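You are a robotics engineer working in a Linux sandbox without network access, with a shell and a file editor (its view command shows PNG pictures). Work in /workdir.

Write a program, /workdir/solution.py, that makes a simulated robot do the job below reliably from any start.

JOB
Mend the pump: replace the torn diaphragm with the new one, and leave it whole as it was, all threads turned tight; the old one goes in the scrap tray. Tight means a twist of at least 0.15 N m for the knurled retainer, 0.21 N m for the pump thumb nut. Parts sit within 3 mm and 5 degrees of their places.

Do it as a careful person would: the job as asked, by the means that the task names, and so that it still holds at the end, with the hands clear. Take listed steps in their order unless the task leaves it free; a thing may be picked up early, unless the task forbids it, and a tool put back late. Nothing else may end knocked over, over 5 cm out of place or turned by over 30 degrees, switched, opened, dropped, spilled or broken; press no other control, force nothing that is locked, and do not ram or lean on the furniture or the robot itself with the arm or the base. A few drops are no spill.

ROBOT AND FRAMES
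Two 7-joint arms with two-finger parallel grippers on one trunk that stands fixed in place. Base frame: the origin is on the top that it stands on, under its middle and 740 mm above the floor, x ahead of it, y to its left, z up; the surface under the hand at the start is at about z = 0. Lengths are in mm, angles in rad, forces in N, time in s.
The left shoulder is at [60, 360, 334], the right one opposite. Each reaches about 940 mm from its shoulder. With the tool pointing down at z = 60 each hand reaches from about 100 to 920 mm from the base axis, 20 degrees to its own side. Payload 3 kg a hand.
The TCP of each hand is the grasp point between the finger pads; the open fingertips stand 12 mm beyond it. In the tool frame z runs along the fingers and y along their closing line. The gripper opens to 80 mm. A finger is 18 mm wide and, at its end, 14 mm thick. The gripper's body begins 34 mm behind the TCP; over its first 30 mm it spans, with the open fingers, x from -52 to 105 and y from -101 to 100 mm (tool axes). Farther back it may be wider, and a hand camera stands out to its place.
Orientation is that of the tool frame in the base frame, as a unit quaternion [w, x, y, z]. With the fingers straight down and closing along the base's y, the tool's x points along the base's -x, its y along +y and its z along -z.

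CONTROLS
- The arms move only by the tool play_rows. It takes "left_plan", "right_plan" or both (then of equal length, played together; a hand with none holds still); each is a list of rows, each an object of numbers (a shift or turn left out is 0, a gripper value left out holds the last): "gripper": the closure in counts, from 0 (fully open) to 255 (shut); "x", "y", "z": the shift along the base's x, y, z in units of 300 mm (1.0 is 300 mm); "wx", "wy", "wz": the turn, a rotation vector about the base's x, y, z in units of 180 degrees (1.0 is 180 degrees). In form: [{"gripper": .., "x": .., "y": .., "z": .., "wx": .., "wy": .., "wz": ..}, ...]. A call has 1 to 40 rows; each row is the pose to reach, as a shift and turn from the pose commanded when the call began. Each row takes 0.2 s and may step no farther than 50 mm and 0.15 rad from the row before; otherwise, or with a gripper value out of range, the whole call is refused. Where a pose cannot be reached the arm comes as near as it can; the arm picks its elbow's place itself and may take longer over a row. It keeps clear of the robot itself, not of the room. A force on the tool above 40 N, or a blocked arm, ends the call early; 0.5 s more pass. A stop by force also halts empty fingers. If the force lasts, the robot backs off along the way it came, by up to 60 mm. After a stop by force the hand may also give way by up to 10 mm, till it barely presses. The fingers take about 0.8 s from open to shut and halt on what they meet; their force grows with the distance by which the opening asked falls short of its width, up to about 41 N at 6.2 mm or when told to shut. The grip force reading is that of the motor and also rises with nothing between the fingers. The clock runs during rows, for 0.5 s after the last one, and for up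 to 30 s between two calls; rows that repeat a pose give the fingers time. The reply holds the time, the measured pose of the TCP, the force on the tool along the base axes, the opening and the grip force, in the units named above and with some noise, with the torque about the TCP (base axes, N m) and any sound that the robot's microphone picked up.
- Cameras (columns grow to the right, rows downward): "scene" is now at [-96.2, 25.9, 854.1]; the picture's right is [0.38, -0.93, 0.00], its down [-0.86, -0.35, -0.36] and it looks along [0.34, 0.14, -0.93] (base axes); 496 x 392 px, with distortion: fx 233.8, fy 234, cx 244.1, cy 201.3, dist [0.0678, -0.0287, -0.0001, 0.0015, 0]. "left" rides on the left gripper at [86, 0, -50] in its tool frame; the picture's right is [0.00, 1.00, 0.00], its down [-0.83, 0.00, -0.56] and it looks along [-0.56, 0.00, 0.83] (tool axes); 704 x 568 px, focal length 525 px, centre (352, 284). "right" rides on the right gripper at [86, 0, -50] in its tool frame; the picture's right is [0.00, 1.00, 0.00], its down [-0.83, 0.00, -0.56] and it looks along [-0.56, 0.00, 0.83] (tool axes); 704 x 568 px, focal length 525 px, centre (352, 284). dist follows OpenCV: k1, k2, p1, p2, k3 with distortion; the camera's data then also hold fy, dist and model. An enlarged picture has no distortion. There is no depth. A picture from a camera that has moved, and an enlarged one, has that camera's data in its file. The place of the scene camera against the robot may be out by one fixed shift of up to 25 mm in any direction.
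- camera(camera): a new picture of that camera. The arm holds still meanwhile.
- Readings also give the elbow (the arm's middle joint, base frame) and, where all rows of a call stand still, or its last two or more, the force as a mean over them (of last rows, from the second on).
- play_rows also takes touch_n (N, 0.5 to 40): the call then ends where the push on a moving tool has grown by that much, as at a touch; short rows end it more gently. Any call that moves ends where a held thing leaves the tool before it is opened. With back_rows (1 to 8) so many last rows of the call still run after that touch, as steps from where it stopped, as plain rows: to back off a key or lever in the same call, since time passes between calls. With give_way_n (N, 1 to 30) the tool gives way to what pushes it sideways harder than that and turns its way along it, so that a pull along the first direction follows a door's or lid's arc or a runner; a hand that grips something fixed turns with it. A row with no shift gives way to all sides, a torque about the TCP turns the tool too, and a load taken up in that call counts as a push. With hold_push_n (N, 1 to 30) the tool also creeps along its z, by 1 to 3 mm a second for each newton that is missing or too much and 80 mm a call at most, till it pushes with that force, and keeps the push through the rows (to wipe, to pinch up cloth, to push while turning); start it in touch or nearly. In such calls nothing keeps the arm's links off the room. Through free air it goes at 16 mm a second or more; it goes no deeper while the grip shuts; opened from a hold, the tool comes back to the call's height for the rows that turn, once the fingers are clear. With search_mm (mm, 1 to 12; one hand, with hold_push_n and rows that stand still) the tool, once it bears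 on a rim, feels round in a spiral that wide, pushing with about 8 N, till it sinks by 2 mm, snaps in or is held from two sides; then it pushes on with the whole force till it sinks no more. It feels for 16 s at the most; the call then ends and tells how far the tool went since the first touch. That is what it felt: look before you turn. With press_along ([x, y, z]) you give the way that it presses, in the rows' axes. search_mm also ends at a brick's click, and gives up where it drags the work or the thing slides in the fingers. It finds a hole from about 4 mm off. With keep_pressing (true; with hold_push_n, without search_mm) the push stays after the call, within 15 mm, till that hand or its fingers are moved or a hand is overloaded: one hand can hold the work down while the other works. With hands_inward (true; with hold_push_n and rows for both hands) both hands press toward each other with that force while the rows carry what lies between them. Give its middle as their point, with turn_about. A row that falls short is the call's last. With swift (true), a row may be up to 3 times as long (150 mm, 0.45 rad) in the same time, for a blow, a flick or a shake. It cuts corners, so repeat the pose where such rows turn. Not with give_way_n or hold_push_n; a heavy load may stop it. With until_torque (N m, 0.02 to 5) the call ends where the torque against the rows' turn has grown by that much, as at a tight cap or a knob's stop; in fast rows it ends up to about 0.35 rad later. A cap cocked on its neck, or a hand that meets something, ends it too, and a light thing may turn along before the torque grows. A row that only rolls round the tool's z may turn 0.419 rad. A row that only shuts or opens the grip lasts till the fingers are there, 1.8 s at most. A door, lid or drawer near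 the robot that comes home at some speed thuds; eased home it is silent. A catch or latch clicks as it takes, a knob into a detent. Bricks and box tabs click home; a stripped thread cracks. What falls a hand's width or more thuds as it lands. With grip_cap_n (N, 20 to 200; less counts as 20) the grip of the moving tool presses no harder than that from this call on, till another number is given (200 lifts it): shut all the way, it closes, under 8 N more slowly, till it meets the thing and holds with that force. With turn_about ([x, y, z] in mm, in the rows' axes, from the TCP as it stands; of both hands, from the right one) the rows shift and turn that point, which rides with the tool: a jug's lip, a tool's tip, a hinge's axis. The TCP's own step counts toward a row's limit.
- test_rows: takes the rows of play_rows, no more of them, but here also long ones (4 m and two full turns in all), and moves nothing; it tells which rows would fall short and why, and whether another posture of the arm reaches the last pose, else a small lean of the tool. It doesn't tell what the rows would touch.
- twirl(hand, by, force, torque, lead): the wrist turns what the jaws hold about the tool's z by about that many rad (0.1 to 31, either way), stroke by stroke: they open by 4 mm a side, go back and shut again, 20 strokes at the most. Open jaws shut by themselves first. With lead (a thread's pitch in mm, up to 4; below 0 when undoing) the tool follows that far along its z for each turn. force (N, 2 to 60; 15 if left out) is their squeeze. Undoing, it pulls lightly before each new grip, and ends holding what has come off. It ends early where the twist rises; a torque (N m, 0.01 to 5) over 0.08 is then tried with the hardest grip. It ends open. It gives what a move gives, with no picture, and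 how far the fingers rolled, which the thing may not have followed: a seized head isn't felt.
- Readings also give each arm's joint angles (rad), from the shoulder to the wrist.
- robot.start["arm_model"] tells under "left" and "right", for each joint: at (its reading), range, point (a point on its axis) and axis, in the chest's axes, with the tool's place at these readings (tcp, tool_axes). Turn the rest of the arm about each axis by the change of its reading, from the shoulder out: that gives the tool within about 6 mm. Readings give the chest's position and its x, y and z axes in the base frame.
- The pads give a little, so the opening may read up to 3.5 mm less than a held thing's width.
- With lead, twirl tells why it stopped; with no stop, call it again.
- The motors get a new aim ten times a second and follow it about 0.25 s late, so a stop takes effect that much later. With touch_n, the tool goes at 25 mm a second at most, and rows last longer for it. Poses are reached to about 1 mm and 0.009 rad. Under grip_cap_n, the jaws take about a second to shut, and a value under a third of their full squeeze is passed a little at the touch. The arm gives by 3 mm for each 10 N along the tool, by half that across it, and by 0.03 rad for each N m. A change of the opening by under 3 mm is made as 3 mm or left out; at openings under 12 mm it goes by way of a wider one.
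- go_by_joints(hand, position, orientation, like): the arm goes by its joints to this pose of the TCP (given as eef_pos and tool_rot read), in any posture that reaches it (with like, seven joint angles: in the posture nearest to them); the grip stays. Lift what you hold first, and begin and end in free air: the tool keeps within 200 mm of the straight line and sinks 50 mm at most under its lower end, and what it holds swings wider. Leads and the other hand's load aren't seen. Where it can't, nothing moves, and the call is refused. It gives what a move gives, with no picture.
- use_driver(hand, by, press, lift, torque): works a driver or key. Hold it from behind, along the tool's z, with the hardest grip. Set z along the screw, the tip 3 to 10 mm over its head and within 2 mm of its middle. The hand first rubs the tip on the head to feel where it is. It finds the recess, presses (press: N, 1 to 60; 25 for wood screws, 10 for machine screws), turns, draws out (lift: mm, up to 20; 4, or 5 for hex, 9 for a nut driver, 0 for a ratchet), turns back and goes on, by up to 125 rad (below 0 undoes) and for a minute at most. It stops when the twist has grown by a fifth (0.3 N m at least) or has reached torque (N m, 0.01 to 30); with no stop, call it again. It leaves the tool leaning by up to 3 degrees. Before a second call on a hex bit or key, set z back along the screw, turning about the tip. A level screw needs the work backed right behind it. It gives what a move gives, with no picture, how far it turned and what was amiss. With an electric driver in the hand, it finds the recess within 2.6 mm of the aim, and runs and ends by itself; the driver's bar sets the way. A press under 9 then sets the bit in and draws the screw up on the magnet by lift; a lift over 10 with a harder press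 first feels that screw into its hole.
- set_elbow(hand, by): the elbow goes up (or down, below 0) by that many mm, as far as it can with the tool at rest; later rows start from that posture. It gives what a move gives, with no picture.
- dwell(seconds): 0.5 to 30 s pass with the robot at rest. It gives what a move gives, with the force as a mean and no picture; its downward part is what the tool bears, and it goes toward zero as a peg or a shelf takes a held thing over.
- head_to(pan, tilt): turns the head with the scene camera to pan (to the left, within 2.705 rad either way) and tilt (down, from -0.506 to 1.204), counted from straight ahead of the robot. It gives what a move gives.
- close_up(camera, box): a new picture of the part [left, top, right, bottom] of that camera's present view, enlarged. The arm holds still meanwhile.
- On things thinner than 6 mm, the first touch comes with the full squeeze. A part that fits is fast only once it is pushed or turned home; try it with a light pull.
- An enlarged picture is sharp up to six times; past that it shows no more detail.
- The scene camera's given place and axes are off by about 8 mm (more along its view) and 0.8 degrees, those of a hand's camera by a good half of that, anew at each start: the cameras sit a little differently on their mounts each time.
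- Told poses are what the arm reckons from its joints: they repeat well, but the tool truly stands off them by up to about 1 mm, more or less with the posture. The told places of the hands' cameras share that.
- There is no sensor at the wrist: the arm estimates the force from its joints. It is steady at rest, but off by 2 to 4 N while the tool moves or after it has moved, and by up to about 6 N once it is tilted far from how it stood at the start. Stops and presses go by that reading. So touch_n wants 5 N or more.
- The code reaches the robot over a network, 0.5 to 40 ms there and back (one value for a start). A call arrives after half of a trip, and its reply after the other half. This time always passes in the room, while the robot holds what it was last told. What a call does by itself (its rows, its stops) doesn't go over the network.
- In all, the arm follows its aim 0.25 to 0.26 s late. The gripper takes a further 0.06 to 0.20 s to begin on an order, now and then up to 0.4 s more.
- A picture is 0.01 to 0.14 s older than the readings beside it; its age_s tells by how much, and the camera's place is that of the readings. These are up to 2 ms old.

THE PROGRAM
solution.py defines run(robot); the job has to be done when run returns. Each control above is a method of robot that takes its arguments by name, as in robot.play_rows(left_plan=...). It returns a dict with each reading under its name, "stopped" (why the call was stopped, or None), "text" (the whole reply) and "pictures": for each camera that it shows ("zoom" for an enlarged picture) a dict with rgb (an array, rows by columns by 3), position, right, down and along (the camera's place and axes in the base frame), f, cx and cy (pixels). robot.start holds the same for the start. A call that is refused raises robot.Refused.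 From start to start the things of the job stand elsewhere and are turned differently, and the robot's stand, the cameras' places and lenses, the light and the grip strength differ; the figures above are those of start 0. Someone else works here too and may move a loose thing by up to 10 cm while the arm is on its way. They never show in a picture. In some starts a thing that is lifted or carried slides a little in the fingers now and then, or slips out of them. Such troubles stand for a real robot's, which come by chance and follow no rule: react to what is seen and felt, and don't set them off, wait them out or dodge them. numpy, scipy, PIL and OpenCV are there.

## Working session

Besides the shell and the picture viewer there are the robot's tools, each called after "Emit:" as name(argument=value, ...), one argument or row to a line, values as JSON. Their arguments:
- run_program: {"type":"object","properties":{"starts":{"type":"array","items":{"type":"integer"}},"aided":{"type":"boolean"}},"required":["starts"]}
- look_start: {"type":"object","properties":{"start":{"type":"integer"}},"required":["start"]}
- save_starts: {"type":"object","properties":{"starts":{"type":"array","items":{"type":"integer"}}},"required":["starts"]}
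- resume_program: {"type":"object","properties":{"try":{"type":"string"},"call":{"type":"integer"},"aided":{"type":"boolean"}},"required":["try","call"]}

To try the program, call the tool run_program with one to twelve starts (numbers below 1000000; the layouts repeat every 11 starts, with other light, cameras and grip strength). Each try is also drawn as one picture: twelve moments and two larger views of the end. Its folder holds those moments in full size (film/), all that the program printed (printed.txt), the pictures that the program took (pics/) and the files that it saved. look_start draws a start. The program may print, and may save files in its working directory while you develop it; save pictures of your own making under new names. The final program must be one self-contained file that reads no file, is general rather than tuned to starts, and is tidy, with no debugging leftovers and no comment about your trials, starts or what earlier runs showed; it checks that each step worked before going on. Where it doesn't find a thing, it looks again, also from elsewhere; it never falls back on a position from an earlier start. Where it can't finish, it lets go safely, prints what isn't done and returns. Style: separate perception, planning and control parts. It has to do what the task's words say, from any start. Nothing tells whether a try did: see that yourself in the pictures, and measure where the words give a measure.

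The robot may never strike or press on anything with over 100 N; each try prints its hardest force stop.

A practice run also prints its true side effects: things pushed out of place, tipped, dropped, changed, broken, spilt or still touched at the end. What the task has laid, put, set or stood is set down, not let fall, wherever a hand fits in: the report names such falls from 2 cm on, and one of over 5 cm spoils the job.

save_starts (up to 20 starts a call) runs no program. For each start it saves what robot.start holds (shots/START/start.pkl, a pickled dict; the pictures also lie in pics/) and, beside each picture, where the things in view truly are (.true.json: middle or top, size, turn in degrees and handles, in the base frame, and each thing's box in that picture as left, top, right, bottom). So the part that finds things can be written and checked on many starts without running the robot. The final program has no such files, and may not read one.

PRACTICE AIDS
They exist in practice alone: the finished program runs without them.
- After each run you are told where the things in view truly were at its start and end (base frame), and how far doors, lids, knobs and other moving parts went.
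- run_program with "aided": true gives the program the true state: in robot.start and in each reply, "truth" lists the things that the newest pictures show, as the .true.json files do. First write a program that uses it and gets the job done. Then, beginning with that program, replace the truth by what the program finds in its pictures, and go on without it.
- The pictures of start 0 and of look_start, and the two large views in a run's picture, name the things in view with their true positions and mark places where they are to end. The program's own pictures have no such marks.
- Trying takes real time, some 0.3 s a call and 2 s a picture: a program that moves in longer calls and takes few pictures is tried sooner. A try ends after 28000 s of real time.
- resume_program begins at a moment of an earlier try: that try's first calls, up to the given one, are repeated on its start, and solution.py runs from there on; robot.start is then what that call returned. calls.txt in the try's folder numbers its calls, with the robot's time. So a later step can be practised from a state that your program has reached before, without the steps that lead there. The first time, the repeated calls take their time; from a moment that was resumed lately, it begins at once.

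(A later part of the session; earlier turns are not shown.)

```bash
cd /workdir; cat src/f_job.py
```

```text
# --------------------------------------------------------------------------------------------
# The job
#
# The pump stands too near the left arm's base for a hand to work on it, so the right hand wheels
# it out first and puts it back at the end.  Only the left hand reaches the spares board.
# --------------------------------------------------------------------------------------------

def persist(action, recovery=None, attempts=8):
    """Do something; after trouble, set things right and do it again."""
    for attempt in range(attempts):
        try:
            if attempt and recovery:
                recovery()
            return action()
        except Trouble as trouble:
            print(f"Trouble: {trouble}.")
    raise Lost("that went wrong too often")


class Job:
    RESTS = {"left": level((330, 610), 380, -2.54), "right": level((400, -430), 330, np.pi)}
    SURVEYS = [level((470, -130), 400, np.pi), looking_at((300, -120), 490), looking_at((250, 170), 490)]
    PUMP_AREA, TRAY_AREA = level((180, 220), 0, -1.57), level((160, -110))
    BOARD_AREA, BOARD_LOOKOUT = level((200, 490), SPARE_HEIGHT), level((330, 610), 330, 0.79)
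    BOARD_LEVELS = (SPARE_HEIGHT, BOARD_TOP, 0)
    HUB, CROSSING = (225, 45), level((400, 250), 340, np.pi)
    HAND_OVER = ring(48, 4, 0, 25)

    def __init__(self, robot):
        self.left, self.right = Arm(robot, "left"), Arm(robot, "right")
        self.nuts = [make_nut(x) for x in (STUD_X, -STUD_X)]
        self.covers = self.nuts + make_plates() + [make_retainer()]
        self.torn = make_diaphragm("torn diaphragm", BROWN, self.nuts[0])
        self.spare = make_diaphragm("new diaphragm", GREY, self.nuts[0])
        self.pump, self.tray = Pump(self.covers + [self.torn]), make_tray()
        self.floor = Floor([], [])
        self.lying, self.obstacles, self.surveys = [], [], []
        self.home = self.home_view = None
        self.wheeled = False

    def steps(self):
        """What there is to do, in order."""
        def moving(verb, part, deliver):
            return f"{verb} the {part.name}", partial(self.transfer, self.right, part, deliver)

        return ([("bring the pump within reach", self.bring_out)]
                + [moving("take off", part, self.park) for part in self.covers]
                + [moving("scrap", self.torn, self.scrap), ("fetch the new diaphragm", self.fetch)]
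                + [moving("fit", part, self.fit) for part in [self.spare] + self.covers[::-1]]
                + [(f"check the twist of the {nut.name}", partial(self.retighten, nut))
                   for nut in self.nuts[::-1]]
                + [("put the pump back in its place", self.bring_home)])

    # Getting about and looking

    def things(self, besides=None):
        """What is known to stand on the table, without what is at a given pose."""
        return [thing for thing in [self.pump, self.tray] + self.lying + self.obstacles
                if besides is None or distance(place_of(thing.pose), place_of(besides)) > 15]

    def travel(self, arm, goal, then=(), tries=8):
        """Go to a pose from which the hand also reaches some further ones."""
        for route in plan_routes(self.floor, arm.path_through, arm.aim, goal)[:tries]:
            if arm.reaches(route + list(then)):
                arm.move(route)
                return arm.settle()
        raise Unreachable(f"the {arm.side} arm has no way to {np.round(goal[:3, 3])}")

    def approach(self, arm, poses, height=HOVER):
        """Go to hover over the first of some poses that is in reach; gives that pose."""
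        for pose in poses[:24]:
            with suppress(Unreachable):
                self.travel(arm, hovering(pose, height), [pose], tries=8 if len(poses) == 1 else 3)
                return pose
        raise Trouble(f"the {arm.side} arm does not reach {np.round(poses[0][:3, 3])}")

    def view_from(self, arm, pose):
        self.travel(arm, pose)
        return arm.look()

    def lookouts(self, arm, place):
        for pose in plan_lookouts(self.floor, place):
            with suppress(Unreachable):
                yield self.view_from(arm, pose)

    def find(self, arm, thing, guesses, radius, views=(), finder=seek):
        """Find a thing in some views, else in new ones; gives the view that shows it."""
        for view in chain(views, self.lookouts(arm, place_of(guesses[0]))):
            sighting = best_of(finder(view, thing, guess, radius) for guess in guesses)
            if sighting:
                thing.pose = sighting.pose
                return view
        raise Lost(f"the {thing.name} is nowhere to be seen")

    def expect(self, view, thing, radius=12.0, heights=()):
        """Renew the pose of a thing that should be about where it was."""
        guesses = [at_height(thing.pose, z) for z in heights] or [thing.pose]
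        sighting = best_of(seek_near(view, thing, guess, radius) for guess in guesses)
        if not sighting:
            raise Trouble(f"the {thing.name} is not as expected")
        thing.pose = sighting.pose

    def measure(self, arm, thing, views):
        """Learn from several views just where a thing is, and how the camera sits."""
        sightings = list(filter(None, (seek_near(view, thing, thing.pose, 25) for view in views)))
        if len(sightings) >= 3:
            mount, error = arm.eye.mount, arm.eye.error
            pose = calibrate(sightings, thing, thing.pose[2, 3])
            if all(confirm(sighting.match.view, thing, pose) for sighting in sightings):
                thing.pose = pose
                return
            arm.eye.mount, arm.eye.error = mount, error
        raise Trouble(f"the views of the {thing.name} do not agree")

    def withdraw(self, arm):
        """Bring a hand up into free air; it keeps a part that it carries."""
        if not arm.held and arm.opening < 60:
            arm.release(arm.opening + PLAY + arm.SQUEEZE)
        if arm.folding:
            arm.move([at_height(arm.aim, max(arm.aim[2, 3], 45))], 5.0)
            if arm.folding == 1:
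                arm.move([arm.pose_at(arm.FOLDED)], 35.0)
            arm.fold([share for share in (0.8, 0.6, 0.4, 0.2) if share < arm.folding] + [0.0])
        elif arm.aim[2, 3] < TRAVEL:
            arm.move([at_height(arm.aim, TRAVEL)], 15.0)

    def rest(self, arm):
        self.withdraw(arm)
        if arm is self.left and arm.aim[1, 3] < self.CROSSING[1, 3]:
            self.travel(arm, self.CROSSING)
        self.travel(arm, self.RESTS[arm.side])

    # Moving the pump

    def map_floor(self):
        self.floor = Floor(self.surveys, [(self.pump.shape, self.home), (self.tray.shape, self.tray.pose)])

    def survey(self):
        arm = self.right
        self.surveys = [self.view_from(arm, pose) for pose in self.SURVEYS]
        arm.eye.learn_table(self.surveys)
        view = self.find(arm, self.pump, [self.PUMP_AREA], 160, self.surveys[:0:-1], first_sight)
        if not self.wheeled:
            self.home, self.home_view = self.pump.pose, view
        self.find(arm, self.tray, [self.TRAY_AREA], 120, self.surveys[1:])
        self.map_floor()

    def wheel(self, moves):
        arm, grip = self.right, self.pump.pose @ Pump.MOTOR_GRIP
        hub, over = level(self.HUB, TRAVEL, yaw_of(grip)), at_height(grip, TRAVEL - 10)
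        self.travel(arm, hub)
        for _ in range(3):
            if arm.reaches([over, grip]):
                break
            arm.lower_elbow(60)
        arm.play([80.0])
        arm.move([over])
        arm.descend(grip, 48)
        arm.grasp(Pump.MOTOR_WIDTH)
        self.wheeled = True
        wheel_pump(arm, self.pump, moves)
        arm.move([at_height(arm.aim, TRAVEL - 10), turned(hub, yaw_of(arm.aim) - yaw_of(hub))])

    def bring_out(self):
        def attempt():
            self.survey()
            moves = plan_way_out(self.floor, self.tray, self.pump.pose)
            if moves:
                self.wheel(moves)
            above = at_height(self.pump.pose, 230)
            self.measure(self.right, self.pump,
                         [self.view_from(self.right, turned(above, turn)) for turn in (1.2, 0, -1.2)])

        persist(partial(self.rest, self.left))
        persist(attempt, partial(self.withdraw, self.right))
        home = seek_near(self.home_view, self.pump, self.home, 20)
        tray = seek_near(self.surveys[1], self.tray, self.tray.pose, 20)
        self.home = home.pose if home else self.home
        self.tray.pose = tray.pose if tray else self.tray.pose
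        self.map_floor()
        self.home_view, self.surveys = None, []

    def bring_home(self):
        def attempt():
            for tolerance in (2.0, 2.0, 5.0, 12.0):
                self.find(arm, pump, [pump.pose], 120, [self.view_from(arm, self.SURVEYS[-1])])
                error = inverse(self.home) @ pump.pose
                if max(np.linalg.norm(place_of(error)), 100 * abs(yaw_of(error))) < tolerance:
                    return
                self.wheel(plan_way_back(pump.pose, self.home))
            raise Trouble("the pump is not back in its place")

        arm, pump = self.right, self.pump
        persist(attempt, partial(self.withdraw, arm), attempts=3)

    # Moving parts

    def transfer(self, arm, part, deliver):
        def attempt():
            if part in self.pump.parts:
                self.take_off(part)
            elif arm is self.left and distance(place_of(part.pose), arm.base) < 330:
                self.pick_up_close(arm, part)
            else:
                self.pick_up(arm, part)
            deliver(arm, part)

        persist(attempt, partial(self.recover, arm, part))

    def recover(self, arm, part):
        """End with empty fingers, knowing where the part, the pump and the tray are."""
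        self.withdraw(arm)
        held = arm.held
        if held:
            self.park(arm, part)
        if arm is self.right:
            self.review_pump(part)
            if part is self.torn:
                self.find(arm, self.tray, [self.tray.pose], 120)
        if not held and part not in self.pump.parts:
            self.locate(arm, part)

    def review_pump(self, part):
        """Find the pump anew, and see whether a part is on it."""
        arm, pump = self.right, self.pump
        view = self.view_from(arm, hovering(grip_on_pump(pump, part)))
        others = pump.without(part)
        sighting = best_of(seek_near(view, Pump(parts), pump.pose) for parts in (others, others + [part]))
        if not sighting:
            self.find(arm, pump, [pump.pose], 130)
            raise Trouble("the pump has been moved")
        pump.pose = sighting.pose
        if on_pump(view, pump, part, seated=False):
            self.drop_from_table(part)
            pump.assemble(others + [part])
        elif part in pump.parts:
            part.pose = at_height(pump.seat_of(part), 0)
            pump.assemble(others)

    def locate(self, arm, part):
        """Find a part that lies about somewhere near where it last was."""
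        self.drop_from_table(part)
        alike = [place_of(other.pose) for other in self.lying if other.thread and part.thread]
        heights = (0, 16) if arm is self.right else self.BOARD_LEVELS
        self.find(arm, part, [at_height(part.pose, z) for z in heights], 130,
                  finder=partial(seek, avoid=alike))
        place = place_of(part.pose)
        if place[1] < BASES["left"][1]:
            part.pose = at_height(part.pose, TRAY_FLOOR if self.tray.height_at(place)
                                  else max(thing.height_at(place) for thing in self.things()))
        self.lying.append(part)

    def drop_from_table(self, part):
        self.lying = [thing for thing in self.lying if thing is not part]

    def take_off(self, part):
        arm, pump = self.right, self.pump
        self.approach(arm, [grip_on_pump(pump, part)])
        arm.play([part.width + PLAY])
        view = arm.look()
        self.expect(view, pump)
        if not on_pump(view, pump, part, seated=False):
            raise Trouble(f"the {part.name} is not on the pump")
        arm.descend(grip_on_pump(pump, part))
        part.pose = pump.seat_of(part)
        if part.thread:
            Spanner(arm, part, part.pose).undo()
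            part.pose = raised(arm.pose, -part.grip)
        else:
            arm.grasp(part.width)
        arm.take(part)
        pump.assemble(pump.without(part))
        self.withdraw(arm)

    def pick_up(self, arm, part):
        grip = self.approach(arm, plan_grips(self.floor, self.things(part.pose), arm.base, part))
        grip = inverse(part.pose) @ grip
        arm.play([part.width + PLAY])
        self.expect(arm.look(), part)
        self.lift(arm, part, part.pose @ grip, 30)

    def pick_up_close(self, arm, part):
        entry = arm.pose_at(arm.STRETCHED)
        arm.play([80.0])
        self.travel(arm, entry)
        arm.fold((0.5, 1.0))
        views = [arm.look()]
        for pose in plan_close_grip(arm.base, part)[0]:
            arm.move([pose])
            views.append(arm.look())
        if arm.eye.error > 2:
            self.measure(arm, part, views)
        else:
            self.expect(views[-1], part, 30, self.BOARD_LEVELS)
        self.lift(arm, part, plan_close_grip(arm.base, part)[1], 18)

    def lift(self, arm, part, grip, gently):
        arm.descend(grip, gently)
        arm.grasp(part.width)
        arm.take(part)
        self.drop_from_table(part)
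        self.withdraw(arm)

    def lay(self, arm, part, pose, resting):
        """Lower a part to where it rests at this height with the hand at this pose, and let go."""
        arm.move([raised(pose, 14)])
        if not arm.lower(pose[2, 3] - resting - 4):
            raise Trouble(f"nothing bears the {part.name}")
        early = arm.pose[2, 3] - pose[2, 3]
        if early > 11:
            self.obstacles.append(Thing("something", part.shape, part.colour, 0, pose @ arm.hold))
            part.stand = None
            raise Trouble(f"something is in the way of the {part.name}")
        part.pose = level(place_of(arm.pose @ arm.hold), resting if early > -2.5 else 0,
                          yaw_of(arm.pose @ arm.hold))
        arm.release(part.width + PLAY)

    def park(self, arm, part):
        if part.stand in self.lying:
            spot = raised(part.stand.pose, part.stand.shape.top)
        else:
            stand, things = self.spare.stand, self.things()
            if stand in self.lying:
                things.append(Thing("hand-over", self.HAND_OVER, GREY, 0, stand.pose))
            spot = plan_spot(self.floor, things, part, self.HAND_OVER if part is stand else part.shape)
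        if arm is self.left and arm.aim[1, 3] > self.CROSSING[1, 3]:
            self.travel(arm, self.CROSSING)
        poses = plan_layings(self.floor, self.things(spot), arm.base, part, spot, arm.hold)
        pose = self.approach(arm, poses)
        self.lay(arm, part, pose, spot[2, 3])
        self.lying.append(part)
        arm.move([raised(arm.aim, 25), hovering(pose)])
        self.expect(arm.look(), part)
        if arm is self.left:
            part.pose = turned(part.pose, yaw_of(spot) - yaw_of(part.pose))

    def scrap(self, arm, part):
        poses = plan_scrapping(self.floor, self.things(self.tray.pose), arm.base, self.tray, arm.hold)
        pose = inverse(self.tray.pose) @ self.approach(arm, poses, 2 * HOVER)
        lookout = arm.aim
        self.expect(arm.look(), self.tray)
        pose = self.tray.pose @ pose
        arm.move([raised(pose, 50), raised(pose, 14)])
        arm.lower(pose[2, 3])
        part.pose = at_height(level(place_of(arm.pose @ arm.hold)), TRAY_FLOOR)
        arm.release(part.width + PLAY)
        arm.move([raised(pose, 50), lookout])
        view = arm.look()
        self.expect(view, self.tray)
        self.expect(view, part, 25)
        if not self.tray.height_at(place_of(part.pose)):
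            raise Trouble(f"the {part.name} is not in the tray")

    def fetch(self):
        arm = self.left
        persist(partial(self.rest, self.right))
        view = persist(partial(self.view_from, arm, self.BOARD_LOOKOUT))
        arm.eye.learn_table([view])
        self.find(arm, self.spare, [self.BOARD_AREA], 150, [view], first_sight)
        self.transfer(arm, self.spare, self.park)
        persist(partial(self.rest, arm))

    # Putting the pump together

    def fit(self, arm, part):
        pump, seat = self.pump, self.pump.seat_of(part)

        def entry(offset):
            return shifted(at_height(seat, part.pin), (*offset, 0)) @ inverse(arm.hold)

        for offset in np.vstack([(0, 0), circle(1.4, corners=6)[[0, 3, 1, 4, 2, 5]]]):
            if tilt_of(arm.hold) > 0.1:
                raise Trouble(f"the {part.name} is held askew")
            self.travel(arm, raised(entry(offset), 14))
            if part.period:
                self.see_hold(arm)
            if Spanner(arm, part, seat).start(entry(offset)) if part.thread else slip_on(arm, entry(offset)):
                break
        else:
            raise Trouble(f"the {part.name} does not go on")
        if part.thread:
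            arm.held = None
            pump.assemble(pump.parts + [part])
            Spanner(arm, part, seat).do_up()
        else:
            self.push_home(arm, part, seat)
            pump.assemble(pump.parts + [part])
        self.inspect(part)

    def see_hold(self, arm):
        hold = in_hand(arm.look(), arm.held, arm.hold)
        if hold is None or tilt_of(hold) > 0.1:
            raise Trouble(f"the {arm.held.name} has shifted in the fingers")
        arm.hold = hold

    def push_home(self, arm, part, seat):
        """Slide a part that is over its pins down to its seat, and let go."""
        arm.move([at_height(seat @ inverse(arm.hold), arm.aim[2, 3])])
        for _ in range(3):
            goal = (seat @ inverse(arm.hold))[2, 3]
            if not arm.lower(goal - 5, touch=12.0):
                raise Trouble(f"nothing bears the {part.name}")
            if part.period:
                self.see_hold(arm)
            short = (arm.pose @ arm.hold)[2, 3] - seat[2, 3]
            if short < (2.0 if part.period else 8.0):
                part.pose = seat
                return arm.release(part.width + PLAY)
            arm.rub(0.8)
        raise Trouble(f"the {part.name} sticks on its way down")

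    def inspect(self, part):
        arm = self.right
        arm.move([raised(arm.aim, 30), hovering(grip_on_pump(self.pump, part))])
        view = arm.look()
        self.expect(view, self.pump)
        if not on_pump(view, self.pump, part, seated=True):
            raise Trouble(f"the {part.name} does not sit in its place")

    def retighten(self, nut):
        def attempt():
            self.withdraw(arm)
            self.approach(arm, [grip_on_pump(pump, nut)])
            self.expect(arm.look(), pump)
            arm.descend(grip_on_pump(pump, nut))
            spanner = Spanner(arm, nut, pump.seat_of(nut))
            if not spanner.tighten():
                spanner.do_up()
            self.inspect(nut)

        arm, pump = self.right, self.pump
        persist(attempt, partial(self.review_pump, nut), attempts=3)

    def finish(self):
        """Lay down what is still held, and bring both hands clear."""
        for arm in (self.left, self.right):
            with suppress(Trouble, Lost):
                self.withdraw(arm)
                if arm.held:
                    self.park(arm, arm.held)
            with suppress(Trouble, Lost):
                self.rest(arm)


def run(robot):
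    job = Job(robot)
    steps = job.steps()
    for index, (_, step) in enumerate(steps):
        try:
            step()
        except Lost as reason:
            print(f"Giving up: {reason}.  Not done: {'; '.join(name for name, _ in steps[index:])}.")
            break
    else:
        print("The pump is mended.")
    job.finish()
```

```bash
cd /workdir; cat dev/wrap.py dev/build.py dev/off.py dev/lg.sh; cat dev/fmap.py; cat dev/kin.py; ls runs | tail -15
```

```text
# ---- development wrapper ----
import pickle as _pk, zlib as _z, base64 as _b, time as _time, traceback as _tb, builtins as _bi
_LOG=open('log.txt','w'); _T=[0.0]; _N=[0]; _TRUTH={}
def _log(*a): _LOG.write('%7.1f '%_T[0]+' '.join(map(str,a))+'\n'); _LOG.flush()
def print(*a): _log('PRINT',*a)
def _ps(p): return 'None' if p is None else '[%.1f %.1f %.1f] y%.1f t%.1f'%(*p[:3,3],np.degrees(yaw_of(p)),np.degrees(tilt_of(p)))
class _Robot:
    def __init__(s,r): s.r=r; s.start=r.start; s.Refused=r.Refused
    def __getattr__(s,name):
        f=getattr(s.r,name)
        def g(**k):
            _N[0]+=1
            try: r=f(**k)
            except s.Refused as e: _log('   REFUSED',name,str(e)[:300]); raise
            _T[0]=r.get('t',_T[0])
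            if r.get('truth'):
                for n in {t['name'] for t in r['truth']}: _TRUTH[n]=[t for t in r['truth'] if t['name']==n]
            h=k.get('hand') or k.get('camera') or ('left' if 'left_plan' in k else 'right')
            if name=='camera': _log('   #%d camera'%_N[0],h)
            elif name=='test_rows':
                if 'every row' not in r['text']: _log('   #%d test'%_N[0],r['text'][:170].replace('\n',' '))
            else:
                q=r[h+'_tool_rot']; P=frame(r[h+'_eef_pos'],Rotation.from_quat(np.roll(q,-1)).as_rotvec())@Arm.TOOL
                extra=[l[:160] for l in r['text'].split('\n') if not l.startswith(('left_','right_','chest','t:','head pan','stopped','stops so far')) and 'joints allow' not in l]
                _log('   #%d'%_N[0],name[:4],h[0],len(k.get(h+'_plan',[])),''.join(o[0] for o in k if o in('touch_n','until_torque')),_ps(P),'F',r[h+'_ft_force'],'Tz',r[h+'_torque'][2],'w',r[h+'_opening'],
                     (r['stopped'] or '')[:90],extra or '',r[h+'_joint angles'] if len(k.get(h+'_plan',[0]*99))>12 and not k.get('touch_n') and _JQ else '')
            return r
        return g
_JQ=True
persist.__defaults__=(None,4)
_NAMES={'pump':'pump body','thumb nut':'pump thumb nut','retainer':'knurled retainer','scrap tray':'pump scrap'}
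def _truth(thing):
    ts=_TRUTH.get(_NAMES.get(thing.name,thing.name),[]); out=[]
    for t in ts:
        c=np.array((t.get('centre') or t.get('top'))[:2],float); y=np.radians(t['yaw'])
        if thing.name=='pump': c-=45*heading(y)
        if thing.name=='pump head': c+=10*heading(y+np.pi/2)
        out.append((distance(c,place_of(thing.pose)),'TRUTH [%.1f %.1f %s] y%.0f t%s'%(*c,t.get('foot_top_z',[0])[0],t['yaw'],t.get('tilt'))))
    return min(out)[1] if out else ''
def _wrap(cls,name,after=None):
    f=getattr(cls,name)
    def g(s,*a,**k):
        if not after: _log(name,*[x.name for x in a if hasattr(x,'name')])
        r=f(s,*a,**k)
        if after: after(s,a,r)
        return r
    setattr(cls,name,g)
for _n in('survey','wheel','recover','review_pump','locate','take_off','pick_up','pick_up_close','park','scrap','fit','push_home','inspect','retighten','finish'): _wrap(Job,_n)
for _n in('find','expect','measure'): _wrap(Job,_n,lambda s,a,r,n=_n:_log(' '+n,a[1].name,_ps(a[1].pose),_truth(a[1]),np.round(a[0].eye.mount[:3,3],1) if n!='expect' else ''))
_wrap(Job,'see_hold',lambda s,a,r:_log(' hold',_ps(a[0].hold),'->',_ps(a[0].pose@a[0].hold),_truth(a[0].held)))
_wrap(Arm,'take',lambda s,a,r:_log(' took',_ps(s.hold)))
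for _n in('undo','start','do_up','tighten'): _wrap(Spanner,_n,lambda s,a,r,n=_n:_log(' '+n,r,'turns %.2f'%s.thread.turns))
_seek_near=seek_near
def seek_near(view,thing,guess,radius=12.0):
    s=_seek_near(view,thing,guess,radius); _log('   seek_near',thing.name,'None' if not s else _ps(s.pose)+' sup %.2f n %d'%(s.support,s.match.expected)); return s
class _Pickler(_pk.Pickler):
    def persistent_id(s,o):
        if isinstance(o,_Robot): return 'robot'
        if isinstance(o,type) and globals().get(o.__name__) is o: return o.__name__
def _save(job,i):
    import io; f=io.BytesIO(); m=job.floor.map; job.floor.map=np.clip(m,-120,120).round().astype(np.int8); _Pickler(f).dump(job); job.floor.map=m
    open('ck%02d_%d.bin'%(i,_N[0]),'wb').write(_z.compress(f.getvalue()))
def _load(robot,blob):
    import io
    class U(_pk.Unpickler):
        def persistent_load(s,p): return robot if p=='robot' else globals()[p]
    job=U(io.BytesIO(_z.decompress(_b.b64decode(blob)))).load(); job.floor.map=job.floor.map.astype(np.float32); return job
def run(robot):
    robot=_Robot(robot)
    if _RESUME: job=_load(robot,_RESUME[2]); _N[0]=_RESUME[1]
    else: job=Job(robot)
    steps=job.steps()
    try:
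        for i,(name,step) in enumerate(steps):
            if _RESUME and i<_RESUME[0] or i in _SKIP: continue
            if i>=_UNTIL: break
            _log('STEP',i,name,'cpu %.0f'%_time.process_time())
            if i: _save(job,i)
            step()
        else: print('The pump is mended.')
        _EXTRA(job)
    except Lost as e: print('Giving up at',i,name,e)
    except Exception: print(_tb.format_exc()); return
    if _UNTIL>50: job.finish()
    _log('END cpu %.0f'%_time.process_time())
def _EXTRA(job): pass
# build.py final | dev [until=N] [resume=runs/X/ckNN_C.bin] [extra=file] [skip=1,2]
import sys,glob,base64,re
src=''.join(open(f).read() for f in sorted(glob.glob('/workdir/src/*.py')))
if sys.argv[1]=='dev':
    o=dict(a.split('=') for a in sys.argv[2:]); res=None
    if 'resume' in o:
        i,c=re.search(r'ck(\d+)_(\d+)',o['resume']).groups(); res=(int(i),int(c),base64.b64encode(open(o['resume'],'rb').read()).decode()); print('resume step',i,'call',c)
    src+=open('/workdir/dev/wrap.py').read()+'_UNTIL=%s\n_SKIP=[%s]\n_RESUME=%r\n'%(o.get('until',99),o.get('skip',''),res)
    if 'extra' in o: src+=open(o['extra']).read()
open('/workdir/solution.py','w').write(src); compile(src,'s','exec'); print(len(src),'bytes')
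import pickle, glob, sys, json, time, os
for f in ('a_geom','b_parts','c_percept','d_plan'):
    if os.path.exists('/workdir/src/%s.py'%f): exec(open('/workdir/src/%s.py'%f).read())
np.set_printoptions(suppress=True,precision=2,linewidth=200)
CAM=np.eye(4); CAM[:3,:3]=np.c_[[0,-1,0],[-0.8277,0,0.5611],[-0.5611,0,-0.8277]]; CAM[:3,3]=[86,0,50]
def load(f,eye,opening=80):
    p,r=pickle.load(open(f,'rb')) if f.endswith('.pkl') else (dict(json.load(open(f[:-4]+'.json')),rgb=cv2.imread(f)[:,:,::-1]),{})
    told=np.eye(4); told[:3,:3]=np.c_[p['right'],p['down'],p['along']]; told[:3,3]=p['position']
    h=told@inverse(CAM); h=frame(h[:3,3],turn_between(np.eye(4),h))
    v=View(p,eye,h,opening); v.truth={t['name']:t for t in r.get('truth',[])}; return v
def tp(t): return level(t['centre'],t['foot_top_z'][0],np.radians(t['yaw']))
def draw(v,shape,pose,m=None,scale=1,crop=None):
    im=np.ascontiguousarray(v.rgb[:,:,::-1]).astype(np.uint8); im[v.open==0]//=2
    im=cv2.resize(im,None,fx=scale,fy=scale,interpolation=cv2.INTER_CUBIC)
    px=v.project(carry(pose,shape.points[v.visible(shape,pose,shape.points)]))
    for p in px: cv2.circle(im,tuple(((p+.5)*scale*16-8).astype(int).tolist()),18,(0,0,255),-1,cv2.LINE_AA,4)
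    if m is not None and len(m.points):
        ok=np.abs(m.errors(pose,v.eye.mount))<max(1,.25*v.pixels_per_mm(carry(pose,(0,0,shape.top))))
        for p in v.project(carry(pose,m.points[ok])): cv2.circle(im,tuple(((p+.5)*scale*16-8).astype(int).tolist()),20,(0,255,0),-1,cv2.LINE_AA,4)
    return np.ascontiguousarray(im[::-1,::-1])
def sheet(ims,cols,out='/tmp/a.png',sc=1):
    ims=[cv2.resize(i,None,fx=sc,fy=sc,interpolation=cv2.INTER_AREA) for i in ims]
    h=max(i.shape[0] for i in ims); w=max(i.shape[1] for i in ims); W=np.zeros((h*((len(ims)+cols-1)//cols),w*cols,3),np.uint8)
    for k,i in enumerate(ims): W[k//cols*h:k//cols*h+i.shape[0],k%cols*w:k%cols*w+i.shape[1]]=i
    cv2.imwrite(out,W)
def ps(p): return 'None' if p is None else '%s yaw %.2f rp %s'%(p[:3,3],np.degrees(yaw_of(p)),np.degrees(p[2,:2]))
def ss(s): return 'None' if s is None else ps(s.pose)+' sup %.2f n %d'%(s.support,s.match.expected)
def kit():
    nuts=[make_nut(44),make_nut(-44)]; plates=make_plates(); ret=make_retainer(); torn=make_diaphragm('torn',BROWN,nuts[0]); new=make_diaphragm('new',GREY,nuts[0])
    return nuts,plates,ret,torn,new,Pump(nuts+plates+[ret,torn]),make_tray()
def pics(run):
    return sorted(glob.glob('/workdir/runs/%s/pics/*_right.png'%run)+glob.glob('/workdir/runs/%s/pics/*_left.png'%run),key=lambda f:int(os.path.basename(f).split('_')[0]))
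def pic(run,call):
    import re
    calls=[int(re.search(r'#(\d+)',l).group(1)) for l in open('/workdir/runs/%s/log.txt'%run) if re.search(r'#\d+ camera',l)]
    fs=[f for f in pics(run) if not os.path.basename(f).startswith('000')]
    return fs[len(fs)-len(calls)+calls.index(call)]
def ck(run,step):
    import io,zlib
    for f in ('e_control','f_job'): exec(open('/workdir/src/%s.py'%f).read(),globals())
    class U(pickle.Unpickler):
        def persistent_load(s,p): return None if p=='robot' else globals()[p]
    job=U(io.BytesIO(zlib.decompress(open(glob.glob('/workdir/runs/%s/ck%02d_*'%(run,step))[0],'rb').read()))).load(); job.floor.map=job.floor.map.astype(np.float32); return job
#!/bin/bash
# lg.sh run from to  (regex), compact log view
sed -n "/$2/,/$3/p" /workdir/runs/$1/log.txt | grep -v "seek_near\|camera" | sed -e 's/stopped in row \([0-9]*\) ([a-z]* hand): /STOP\1 /' -e 's/the force on the tool changed by as much as was asked.*/touch/' -e 's/the torque.*/torque/' -e 's/ \[\([-0-9.]*, \)\{6\}[-0-9.]*\]//' -e 's/  */ /g' -e 's/ play / /' -e 's/, / /g' | cut -c1-${4:-170}
exec(open('/workdir/dev/off.py').read())
def fimg(job,extra=()):
    f=job.floor; im=np.dstack([np.where(f.map>0,200,90).astype(np.uint8)]*3)
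    P=lambda p:((np.asarray(p)[...,:2]-f.CORNER)/f.CELL).round().astype(np.int32)
    for t in list(job.things())+list(extra):
        for s in t.shape.solids: cv2.polylines(im,[P(carry(t.pose,lifted(s.outline,0)))],True,(0,0,220),1)
    for x in range(0,800,100): cv2.line(im,tuple(P((x,-600)).tolist()),tuple(P((x,600)).tolist()),(255,150,0),1)
    for y in range(-500,600,100): cv2.line(im,tuple(P((-100,y)).tolist()),tuple(P((900,y)).tolist()),(255,150,0) if y else (0,150,0),1)
    return np.ascontiguousarray(im[40:400,40:350].transpose(1,0,2)[::-1,::-1])
if __name__=='__main__':
    sheet([fimg(ck('026_start%d'%s,9)) for s in (11,12,13,14,15,16,17,18)],4)
class Kin:
    def __init__(s,start,hand):
        m=start['arm_model'][hand]; o=np.array(start['chest position'])
        s.at=np.array(m['at']); s.range=np.array(m['range']); s.pt=np.array(m['point'])+o
        s.ax=np.array(m['axis']); s.ax/=np.linalg.norm(s.ax,axis=1)[:,None]
        s.tcp=np.array(m['tcp'])+o; s.R=Rot.from_matrix(np.array(m['tool_axes']).T).as_matrix()
    def chain(s,q):
        R=np.eye(3); t=np.zeros(3); P=[];A=[]
        for p,a,d in zip(s.pt,s.ax,np.array(q)-s.at):
            P.append(R@p+t); A.append(R@a)
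            Q=cv2.Rodrigues(a*d)[0]; t=t+R@(p-Q@p); R=R@Q
        return np.array(P),np.array(A),R@s.tcp+t,R@s.R
    def fk(s,q): return s.chain(q)[2:]
    def ik(s,p,R,q0,it=60):
        q=np.array(q0,float)
        for k in range(it):
            P,A,t,Rt=s.chain(q)
            e=np.r_[(p-t)/300,cv2.Rodrigues(R@Rt.T)[0].ravel()]
            if np.linalg.norm(e)<2e-4: return q
            J=np.vstack([np.cross(A,t-P).T/300,A.T])
            dq=J.T@np.linalg.solve(J@J.T+1e-3*np.eye(6),e)
            q=np.clip(q+dq*min(1,0.4/np.abs(dq).max()),s.range[:,0]+.03,s.range[:,1]-.03)
        return None
def goj(a,q):
    p,R=a.kin.fk(q)
    r=a.robot.go_by_joints(hand=a.hand,position=p.tolist(),orientation=R_quat(R),like=list(map(float,q))); sync(a,r); return r
LOG=open('log.txt','w')
def print(*a): LOG.write(' '.join(map(str,a))+'\n'); LOG.flush()
025_start18
025_start19
025_start20
025_start21
026_start11
026_start12
026_start13
026_start14
026_start15
026_start16
026_start17
026_start18
026_start19
026_start20
026_start21
```

```bash
cd /workdir; grep -n -i "trouble\|giving\|step\|out of reach" runs/026_start11/log.txt | cut -c1-220 | tail -40; tail -25 runs/026_start11/log.txt | cut -c1-420
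```

```text
1:    0.0 STEP 0 bring the pump within reach cpu 1
59:   61.8 STEP 1 take off the thumb nut cpu 20
102:  166.4 STEP 2 take off the thumb nut cpu 22
145:  267.3 STEP 3 take off the pump head cpu 24
168:  292.8 STEP 4 take off the head gasket cpu 26
191:  317.9 STEP 5 take off the valve plate cpu 27
214:  345.2 STEP 6 take off the chamber plate cpu 29
237:  373.0 STEP 7 take off the retainer cpu 32
293:  508.8 STEP 8 scrap the torn diaphragm cpu 34
320:  534.8 STEP 9 fetch the new diaphragm cpu 35
349:  565.4 PRINT Trouble: the views of the new diaphragm do not agree.
410:  647.6 STEP 10 fit the new diaphragm cpu 38
439:  677.8 STEP 11 fit the retainer cpu 39
557:  866.4 STEP 12 fit the chamber plate cpu 40
588:  901.9 STEP 13 fit the valve plate cpu 41
619:  934.8 STEP 14 fit the head gasket cpu 42
650:  965.1 STEP 15 fit the pump head cpu 42
681:  995.7 STEP 16 fit the thumb nut cpu 43
849: 1213.2 STEP 17 fit the thumb nut cpu 45
1038: 1445.7 STEP 18 check the twist of the thumb nut cpu 46
1064: 1467.6 STEP 19 check the twist of the thumb nut cpu 47
1102: 1498.6 STEP 20 put the pump back in its place cpu 48
1139: 1560.1    #909 play r 14  [93.5 91.0 44.9] y-131.8 t0.3 F [5.7, 9.9, -15.2] Tz -0.04 w 53.7  ["right hand out of reach, approached as far as the arm can: row 4 (row 4: the arm would meet the robot's body; short by 
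1140: 1561.0    #910 play r 3  [93.3 90.9 43.9] y-131.8 t0.5 F [5.2, 8.4, -14.4] Tz -0.14 w 53.7  ["right hand out of reach, approached as far as the arm can: row 2 (row 2: the arm would meet the robot's body; short by 6
1141: 1561.0 PRINT Trouble: the right arm did not get there: out of reach.
1143: 1564.8    #912 play r 11  [90.5 90.1 150.5] y-131.8 t0.1 F [-2.3, -0.3, -1.7] Tz -0.04 w 75.6  ["right hand out of reach, approached as far as the arm can: row 8 (row 8: the arm would meet the robot's body; short b
1144: 1564.8 PRINT Trouble: the right arm did not get there: out of reach.
1164: 1588.4    #928 play r 24 t [93.0 89.8 48.9] y-131.6 t0.0 F [-1.4, 1.7, 3.7] Tz 0.14 w 79.8  ["right hand out of reach, approached as far as the arm can: row 21 (row 21: the arm would meet the robot's body; short by
1165: 1588.4 PRINT Trouble: the right arm did not get there: out of reach.
1166: 1588.4 PRINT Giving up at 20 put the pump back in its place that went wrong too often
 1570.2    #916 camera right
 1570.2    seek_near pump [175.9 183.0 0.0] y-131.6 t0.0 sup 0.77 n 560
 1570.2    seek_near pump [175.9 183.1 0.0] y48.3 t0.0 sup 0.66 n 522
 1570.2    seek_near pump [175.9 183.0 0.0] y-131.6 t0.0 sup 0.77 n 560
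 1570.2    seek_near pump [175.9 183.1 0.0] y48.3 t0.0 sup 0.66 n 522
 1570.2  find pump [175.9 183.0 0.0] y-131.6 t0.0 TRUTH [176.1 183.4 0.0] y-132 t0 [-1.3  1.   0.4]
 1570.2 wheel
 1575.1    #918 play r 14  [225.3 45.8 184.7] y-131.5 t0.0 F [0.8, 0.2, 2.1] Tz 0.25 w 75.6   [-0.654, 0.284, 1.796, 2.573, -0.449, 0.684, 0.661]
 1575.1    #919 test right hand would fall short: row 14 (row 14: the arm would meet the robot's body; short by 11.0 mm and 0.0 rad; no clear posture reaches the last pose from here; it does 
 1576.5    #920 set_ r 0  [225.2 45.3 185.1] y-131.6 t0.0 F [-0.1, 1.1, 0.4] Tz 0.19 w 75.6   [-0.503, 0.702, 1.649, 2.522, -0.927, 0.937, 0.993]
 1576.5    #921 test right hand would fall short: row 14 (row 14: the arm would meet the robot's body; short by 11.0 mm and 0.0 rad; no clear posture reaches the last pose from here; it does 
 1577.6    #922 set_ r 0  [225.2 45.2 185.1] y-131.6 t0.0 F [-1.0, 2.5, 0.1] Tz 0.08 w 75.6   [-0.471, 0.934, 1.648, 2.499, -1.101, 1.115, 1.098]
 1577.6    #923 test right hand would fall short: row 14 (row 14: the arm would meet the robot's body; short by 11.0 mm and 0.0 rad; no clear posture reaches the last pose from here; it does 
 1578.8    #924 set_ r 0  [225.4 45.2 185.1] y-131.6 t0.0 F [-2.3, 0.9, 1.0] Tz 0.05 w 75.6   [-0.442, 1.18, 1.667, 2.482, -1.253, 1.321, 1.173]
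 1579.7    #925 play r 1  [225.4 45.2 185.1] y-131.6 t0.0 F [-2.3, 1.2, 0.9] Tz 0.06 w 79.8   
 1581.9    #926 play r 8  [93.2 89.8 175.0] y-131.6 t0.0 F [1.6, -0.6, 3.2] Tz 0.0 w 79.8   
 1583.6    #927 play r 6  [92.8 89.9 86.5] y-131.6 t0.0 F [0.2, 1.3, 1.5] Tz 0.13 w 79.8   
 1588.4    #928 play r 24 t [93.0 89.8 48.9] y-131.6 t0.0 F [-1.4, 1.7, 3.7] Tz 0.14 w 79.8  ["right hand out of reach, approached as far as the arm can: row 21 (row 21: the arm would meet the robot's body; short by 4.0 mm and 0.0 rad)"] 
 1588.4 PRINT Trouble: the right arm did not get there: out of reach.
 1588.4 PRINT Giving up at 20 put the pump back in its place that went wrong too often
 1588.4 finish
 1589.3    #930 play l 2  [330.2 609.8 379.7] y-146.0 t0.1 F [0.4, -0.6, -0.3] Tz 0.03 w 64.5   
 1592.1    #931 play r 11  [92.9 89.4 184.2] y-131.6 t0.0 F [0.9, 0.6, 0.3] Tz 0.12 w 79.8   
 1596.9    #933 play r 21  [400.2 -430.6 329.6] y-179.9 t0.2 F [-2.2, 1.4, 0.6] Tz 0.06 w 79.8   [-1.972, 1.431, 2.155, 2.567, -0.995, 1.752, 0.689]
 1596.9 END cpu 53
```

```bash
cd /workdir; sed -n 1,58p runs/026_start11/log.txt | grep -v "seek_near\|camera" | cut -c1-260; echo ....; sed -n 1102,1145p runs/026_start11/log.txt | grep -v "seek_near\|camera" | cut -c1-330
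```

```text
    0.0 STEP 0 bring the pump within reach cpu 1
    2.4    #2 play l 8  [329.6 610.1 380.4] y-145.3 t0.2 F [-0.4, 0.6, -0.9] Tz -0.06 w 80.1   
    2.4 survey
    4.7    #4 play r 8  [470.0 -129.8 399.6] y-180.0 t0.0 F [1.9, 1.5, 0.3] Tz 0.23 w 80.1   
    7.1    #7 play r 8  [343.1 -119.9 400.6] y179.9 t33.8 F [0.8, 2.3, 0.3] Tz 0.34 w 80.1   
    9.8    #10 play r 10  [293.1 170.5 400.3] y-179.9 t34.1 F [0.1, 0.8, 2.0] Tz 0.21 w 80.1   
    9.8  find pump [191.0 209.1 0.0] y-131.0 t0.0 TRUTH [192.5 208.0 0.0] y-131 t0 [-0.   0.   1.4]
    9.8  find scrap tray [160.1 -60.4 0.0] y-30.1 t0.0 TRUTH [162.0 -61.0 0] y-120 tNone [-0.   0.   1.4]
    9.8 wheel
   28.6    #13 play r 14  [225.0 44.8 185.5] y-130.9 t0.1 F [1.5, 1.4, 0.8] Tz 0.22 w 80.1   [0.855, -0.084, 0.333, 2.595, 0.047, 0.623, 0.293]
   29.4    #15 play r 1  [225.0 44.9 185.5] y-130.9 t0.1 F [1.5, 1.3, 0.8] Tz 0.23 w 80.1   
   31.6    #16 play r 8  [109.2 114.2 174.6] y-130.9 t0.0 F [1.7, 1.5, 0.0] Tz 0.13 w 80.1   
   33.3    #17 play r 6  [109.0 114.9 85.7] y-130.9 t0.1 F [-1.0, 0.4, 2.6] Tz 0.11 w 80.1   
   38.7    #18 play r 24 t [109.1 115.1 38.4] y-130.9 t0.1 F [0.9, 0.6, 1.4] Tz 0.23 w 80.1   
   40.3    #19 play r 1  [110.1 114.1 38.0] y-131.2 t0.3 F [2.5, 0.5, 0.9] Tz 0.03 w 53.7   
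   41.6    #20 play r 4  [110.4 114.3 43.4] y-131.3 t0.5 F [7.8, 8.4, -18.9] Tz 0.09 w 53.7   
   46.4    #21 play r 21  [264.2 34.2 46.4] y-82.0 t0.6 F [-0.7, 9.9, -13.1] Tz 0.19 w 53.7   [0.611, 0.374, 0.387, 2.541, -0.483, 0.279, -0.269]
   47.3    #22 play r 2  [265.5 24.4 46.5] y-82.1 t0.5 F [-1.5, 8.1, -12.7] Tz 0.09 w 53.7   
   48.7    #23 play r 4  [265.6 23.2 40.5] y-82.1 t0.2 F [-5.9, -2.4, 10.5] Tz 0.27 w 53.7   
   50.0    #24 play r 2  [265.4 22.5 40.7] y-82.1 t0.2 F [1.1, 2.7, 1.5] Tz 0.05 w 79.8   
   52.6    #25 play r 10  [224.6 44.2 185.3] y-82.1 t0.1 F [1.0, -0.9, 1.0] Tz 0.01 w 79.8   
   55.6    #27 play r 12  [248.8 146.2 229.6] y-13.7 t0.3 F [-0.5, 0.5, -0.9] Tz -0.02 w 79.8   
   58.7    #30 play r 12  [249.2 145.8 230.7] y-82.1 t0.2 F [0.8, 0.8, -0.4] Tz 0.1 w 79.8   
   61.8    #33 play r 12  [248.7 145.7 229.8] y-151.2 t0.3 F [1.4, 1.8, -1.1] Tz 0.14 w 79.8   
   61.8  measure pump [248.9 147.5 0.0] y-82.0 t0.0 TRUTH [248.7 146.6 0.0] y-82 t0 [-1.3  1.   0.4]
....
 1498.6 STEP 20 put the pump back in its place cpu 48
 1503.9    #880 play r 21  [281.7 151.5 350.3] y-127.4 t24.5 F [-0.2, 2.9, 1.7] Tz 0.14 w 37.8   [0.782, 0.312, 0.405, 1.59, -0.01, 1.677, 0.278]
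 1506.5    #881 play r 10  [293.1 170.5 400.6] y180.0 t34.2 F [-2.8, 2.2, -0.4] Tz 0.33 w 37.8   
 1506.5  find pump [248.5 146.6 0.0] y-82.0 t0.0 TRUTH [248.7 146.6 0.0] y-82 t0 [-1.3  1.   0.4]
 1506.5 wheel
 1512.6    #884 play r 20  [224.8 44.9 185.1] y-82.0 t0.4 F [2.4, 0.9, -0.5] Tz 0.15 w 37.8   [0.782, -0.082, 0.41, 2.592, 0.049, 0.632, -0.56]
 1513.8    #886 play r 1  [224.8 44.7 184.9] y-82.0 t0.4 F [1.0, 1.0, -0.9] Tz 0.13 w 79.5   
 1515.1    #887 play r 4  [265.3 22.5 175.3] y-82.0 t0.4 F [-2.3, 1.6, 0.9] Tz 0.19 w 79.5   
 1516.8    #888 play r 6  [265.2 22.7 85.7] y-82.0 t0.4 F [-0.1, 0.8, 1.9] Tz 0.34 w 79.5   
 1522.2    #889 play r 24 t [265.9 22.8 38.4] y-82.0 t0.4 F [0.6, 0.0, 0.8] Tz 0.08 w 79.5   
 1523.9    #890 play r 1  [265.7 23.1 38.5] y-81.8 t0.5 F [-1.9, 0.3, 2.8] Tz 0.28 w 53.7   
 1525.2    #891 play r 4  [264.7 22.5 43.7] y-82.1 t0.3 F [-1.3, 9.8, -18.4] Tz 0.09 w 53.7   
 1530.0    #892 play r 21  [124.7 100.5 49.2] y-126.3 t0.4 F [2.4, -5.5, -16.3] Tz -0.44 w 53.7   [1.302, 0.363, 0.108, 2.485, -0.126, 0.305, 0.585]
 1531.5    #893 play r 3  [110.4 112.1 49.8] y-131.7 t0.6 F [1.8, -5.4, -13.2] Tz -0.43 w 53.7   
 1532.8    #894 play r 4  [109.3 111.5 42.4] y-131.8 t0.8 F [-3.9, -10.1, -0.3] Tz -0.21 w 53.7   
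 1534.2    #895 play r 2  [110.5 113.4 42.4] y-130.8 t0.3 F [-0.6, 0.4, 1.1] Tz 0.15 w 79.8   
 1536.9    #896 play r 11  [225.0 44.5 184.6] y-131.0 t0.3 F [-1.5, 1.0, 0.4] Tz 0.24 w 79.8   
 1540.4    #898 play r 14  [293.2 169.9 400.6] y-179.6 t34.3 F [-1.1, 1.0, -0.4] Tz 0.19 w 79.8   [0.909, 0.257, 0.084, 1.573, 0.471, 1.658, 0.948]
 1540.4  find pump [192.7 203.7 0.0] y-131.9 t0.0 TRUTH [193.1 203.4 0.0] y-132 t0 [-1.3  1.   0.4]
 1540.4 wheel
 1545.3    #901 play r 14  [225.0 44.8 184.9] y-131.7 t0.1 F [-0.4, 1.3, 1.7] Tz 0.0 w 79.8   [0.995, -0.079, 0.192, 2.595, 0.021, 0.623, 0.326]
 1546.1    #903 play r 1  [225.0 44.8 184.9] y-131.7 t0.1 F [-0.6, 1.4, 1.8] Tz 0.0 w 79.8   
 1548.3    #904 play r 8  [109.0 110.7 174.9] y-131.7 t0.2 F [0.4, -0.1, -1.3] Tz -0.01 w 79.8   
 1550.0    #905 play r 6  [109.4 110.5 85.9] y-131.7 t0.2 F [-0.9, -1.7, 1.7] Tz 0.21 w 79.8   
 1555.3    #906 play r 24 t [109.4 110.5 37.7] y-131.7 t0.2 F [-1.9, 0.7, 2.9] Tz 0.08 w 79.8   
 1557.0    #907 play r 1  [109.1 110.8 37.8] y-131.7 t0.2 F [-2.2, 2.6, 2.2] Tz -0.06 w 53.7   
 1558.3    #908 play r 4  [110.7 110.3 43.5] y-131.5 t0.5 F [4.7, 7.8, -18.2] Tz 0.24 w 53.7   
 1560.1    #909 play r 14  [93.5 91.0 44.9] y-131.8 t0.3 F [5.7, 9.9, -15.2] Tz -0.04 w 53.7  ["right hand out of reach, approached as far as the arm can: row 4 (row 4: the arm would meet the robot's body; short by 8.0 mm and 0.0 rad)"] [1.068, 0.384, 0.347, 2.51, -0.463, 0.3, 0.995]
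 1561.0    #910 play r 3  [93.3 90.9 43.9] y-131.8 t0.5 F [5.2, 8.4, -14.4] Tz -0.14 w 53.7  ["right hand out of reach, approached as far as the arm can: row 2 (row 2: the arm would meet the robot's body; short by 6.0 mm and 0.0 rad)"] 
 1561.0 PRINT Trouble: the right arm did not get there: out of reach.
 1562.2    #911 play r 2  [91.0 90.4 49.2] y-131.8 t0.1 F [1.2, 1.0, -1.3] Tz 0.05 w 75.6   
 1564.8    #912 play r 11  [90.5 90.1 150.5] y-131.8 t0.1 F [-2.3, -0.3, -1.7] Tz -0.04 w 75.6  ["right hand out of reach, approached as far as the arm can: row 8 (row 8: the arm would meet the robot's body; short by 11.0 mm and 0.0 rad)"] 
 1564.8 PRINT Trouble: the right arm did not get there: out of reach.
 1566.7    #913 play r 4  [91.3 90.5 185.1] y-131.8 t0.1 F [1.4, 1.0, 0.3] Tz 0.05 w 75.6   
```

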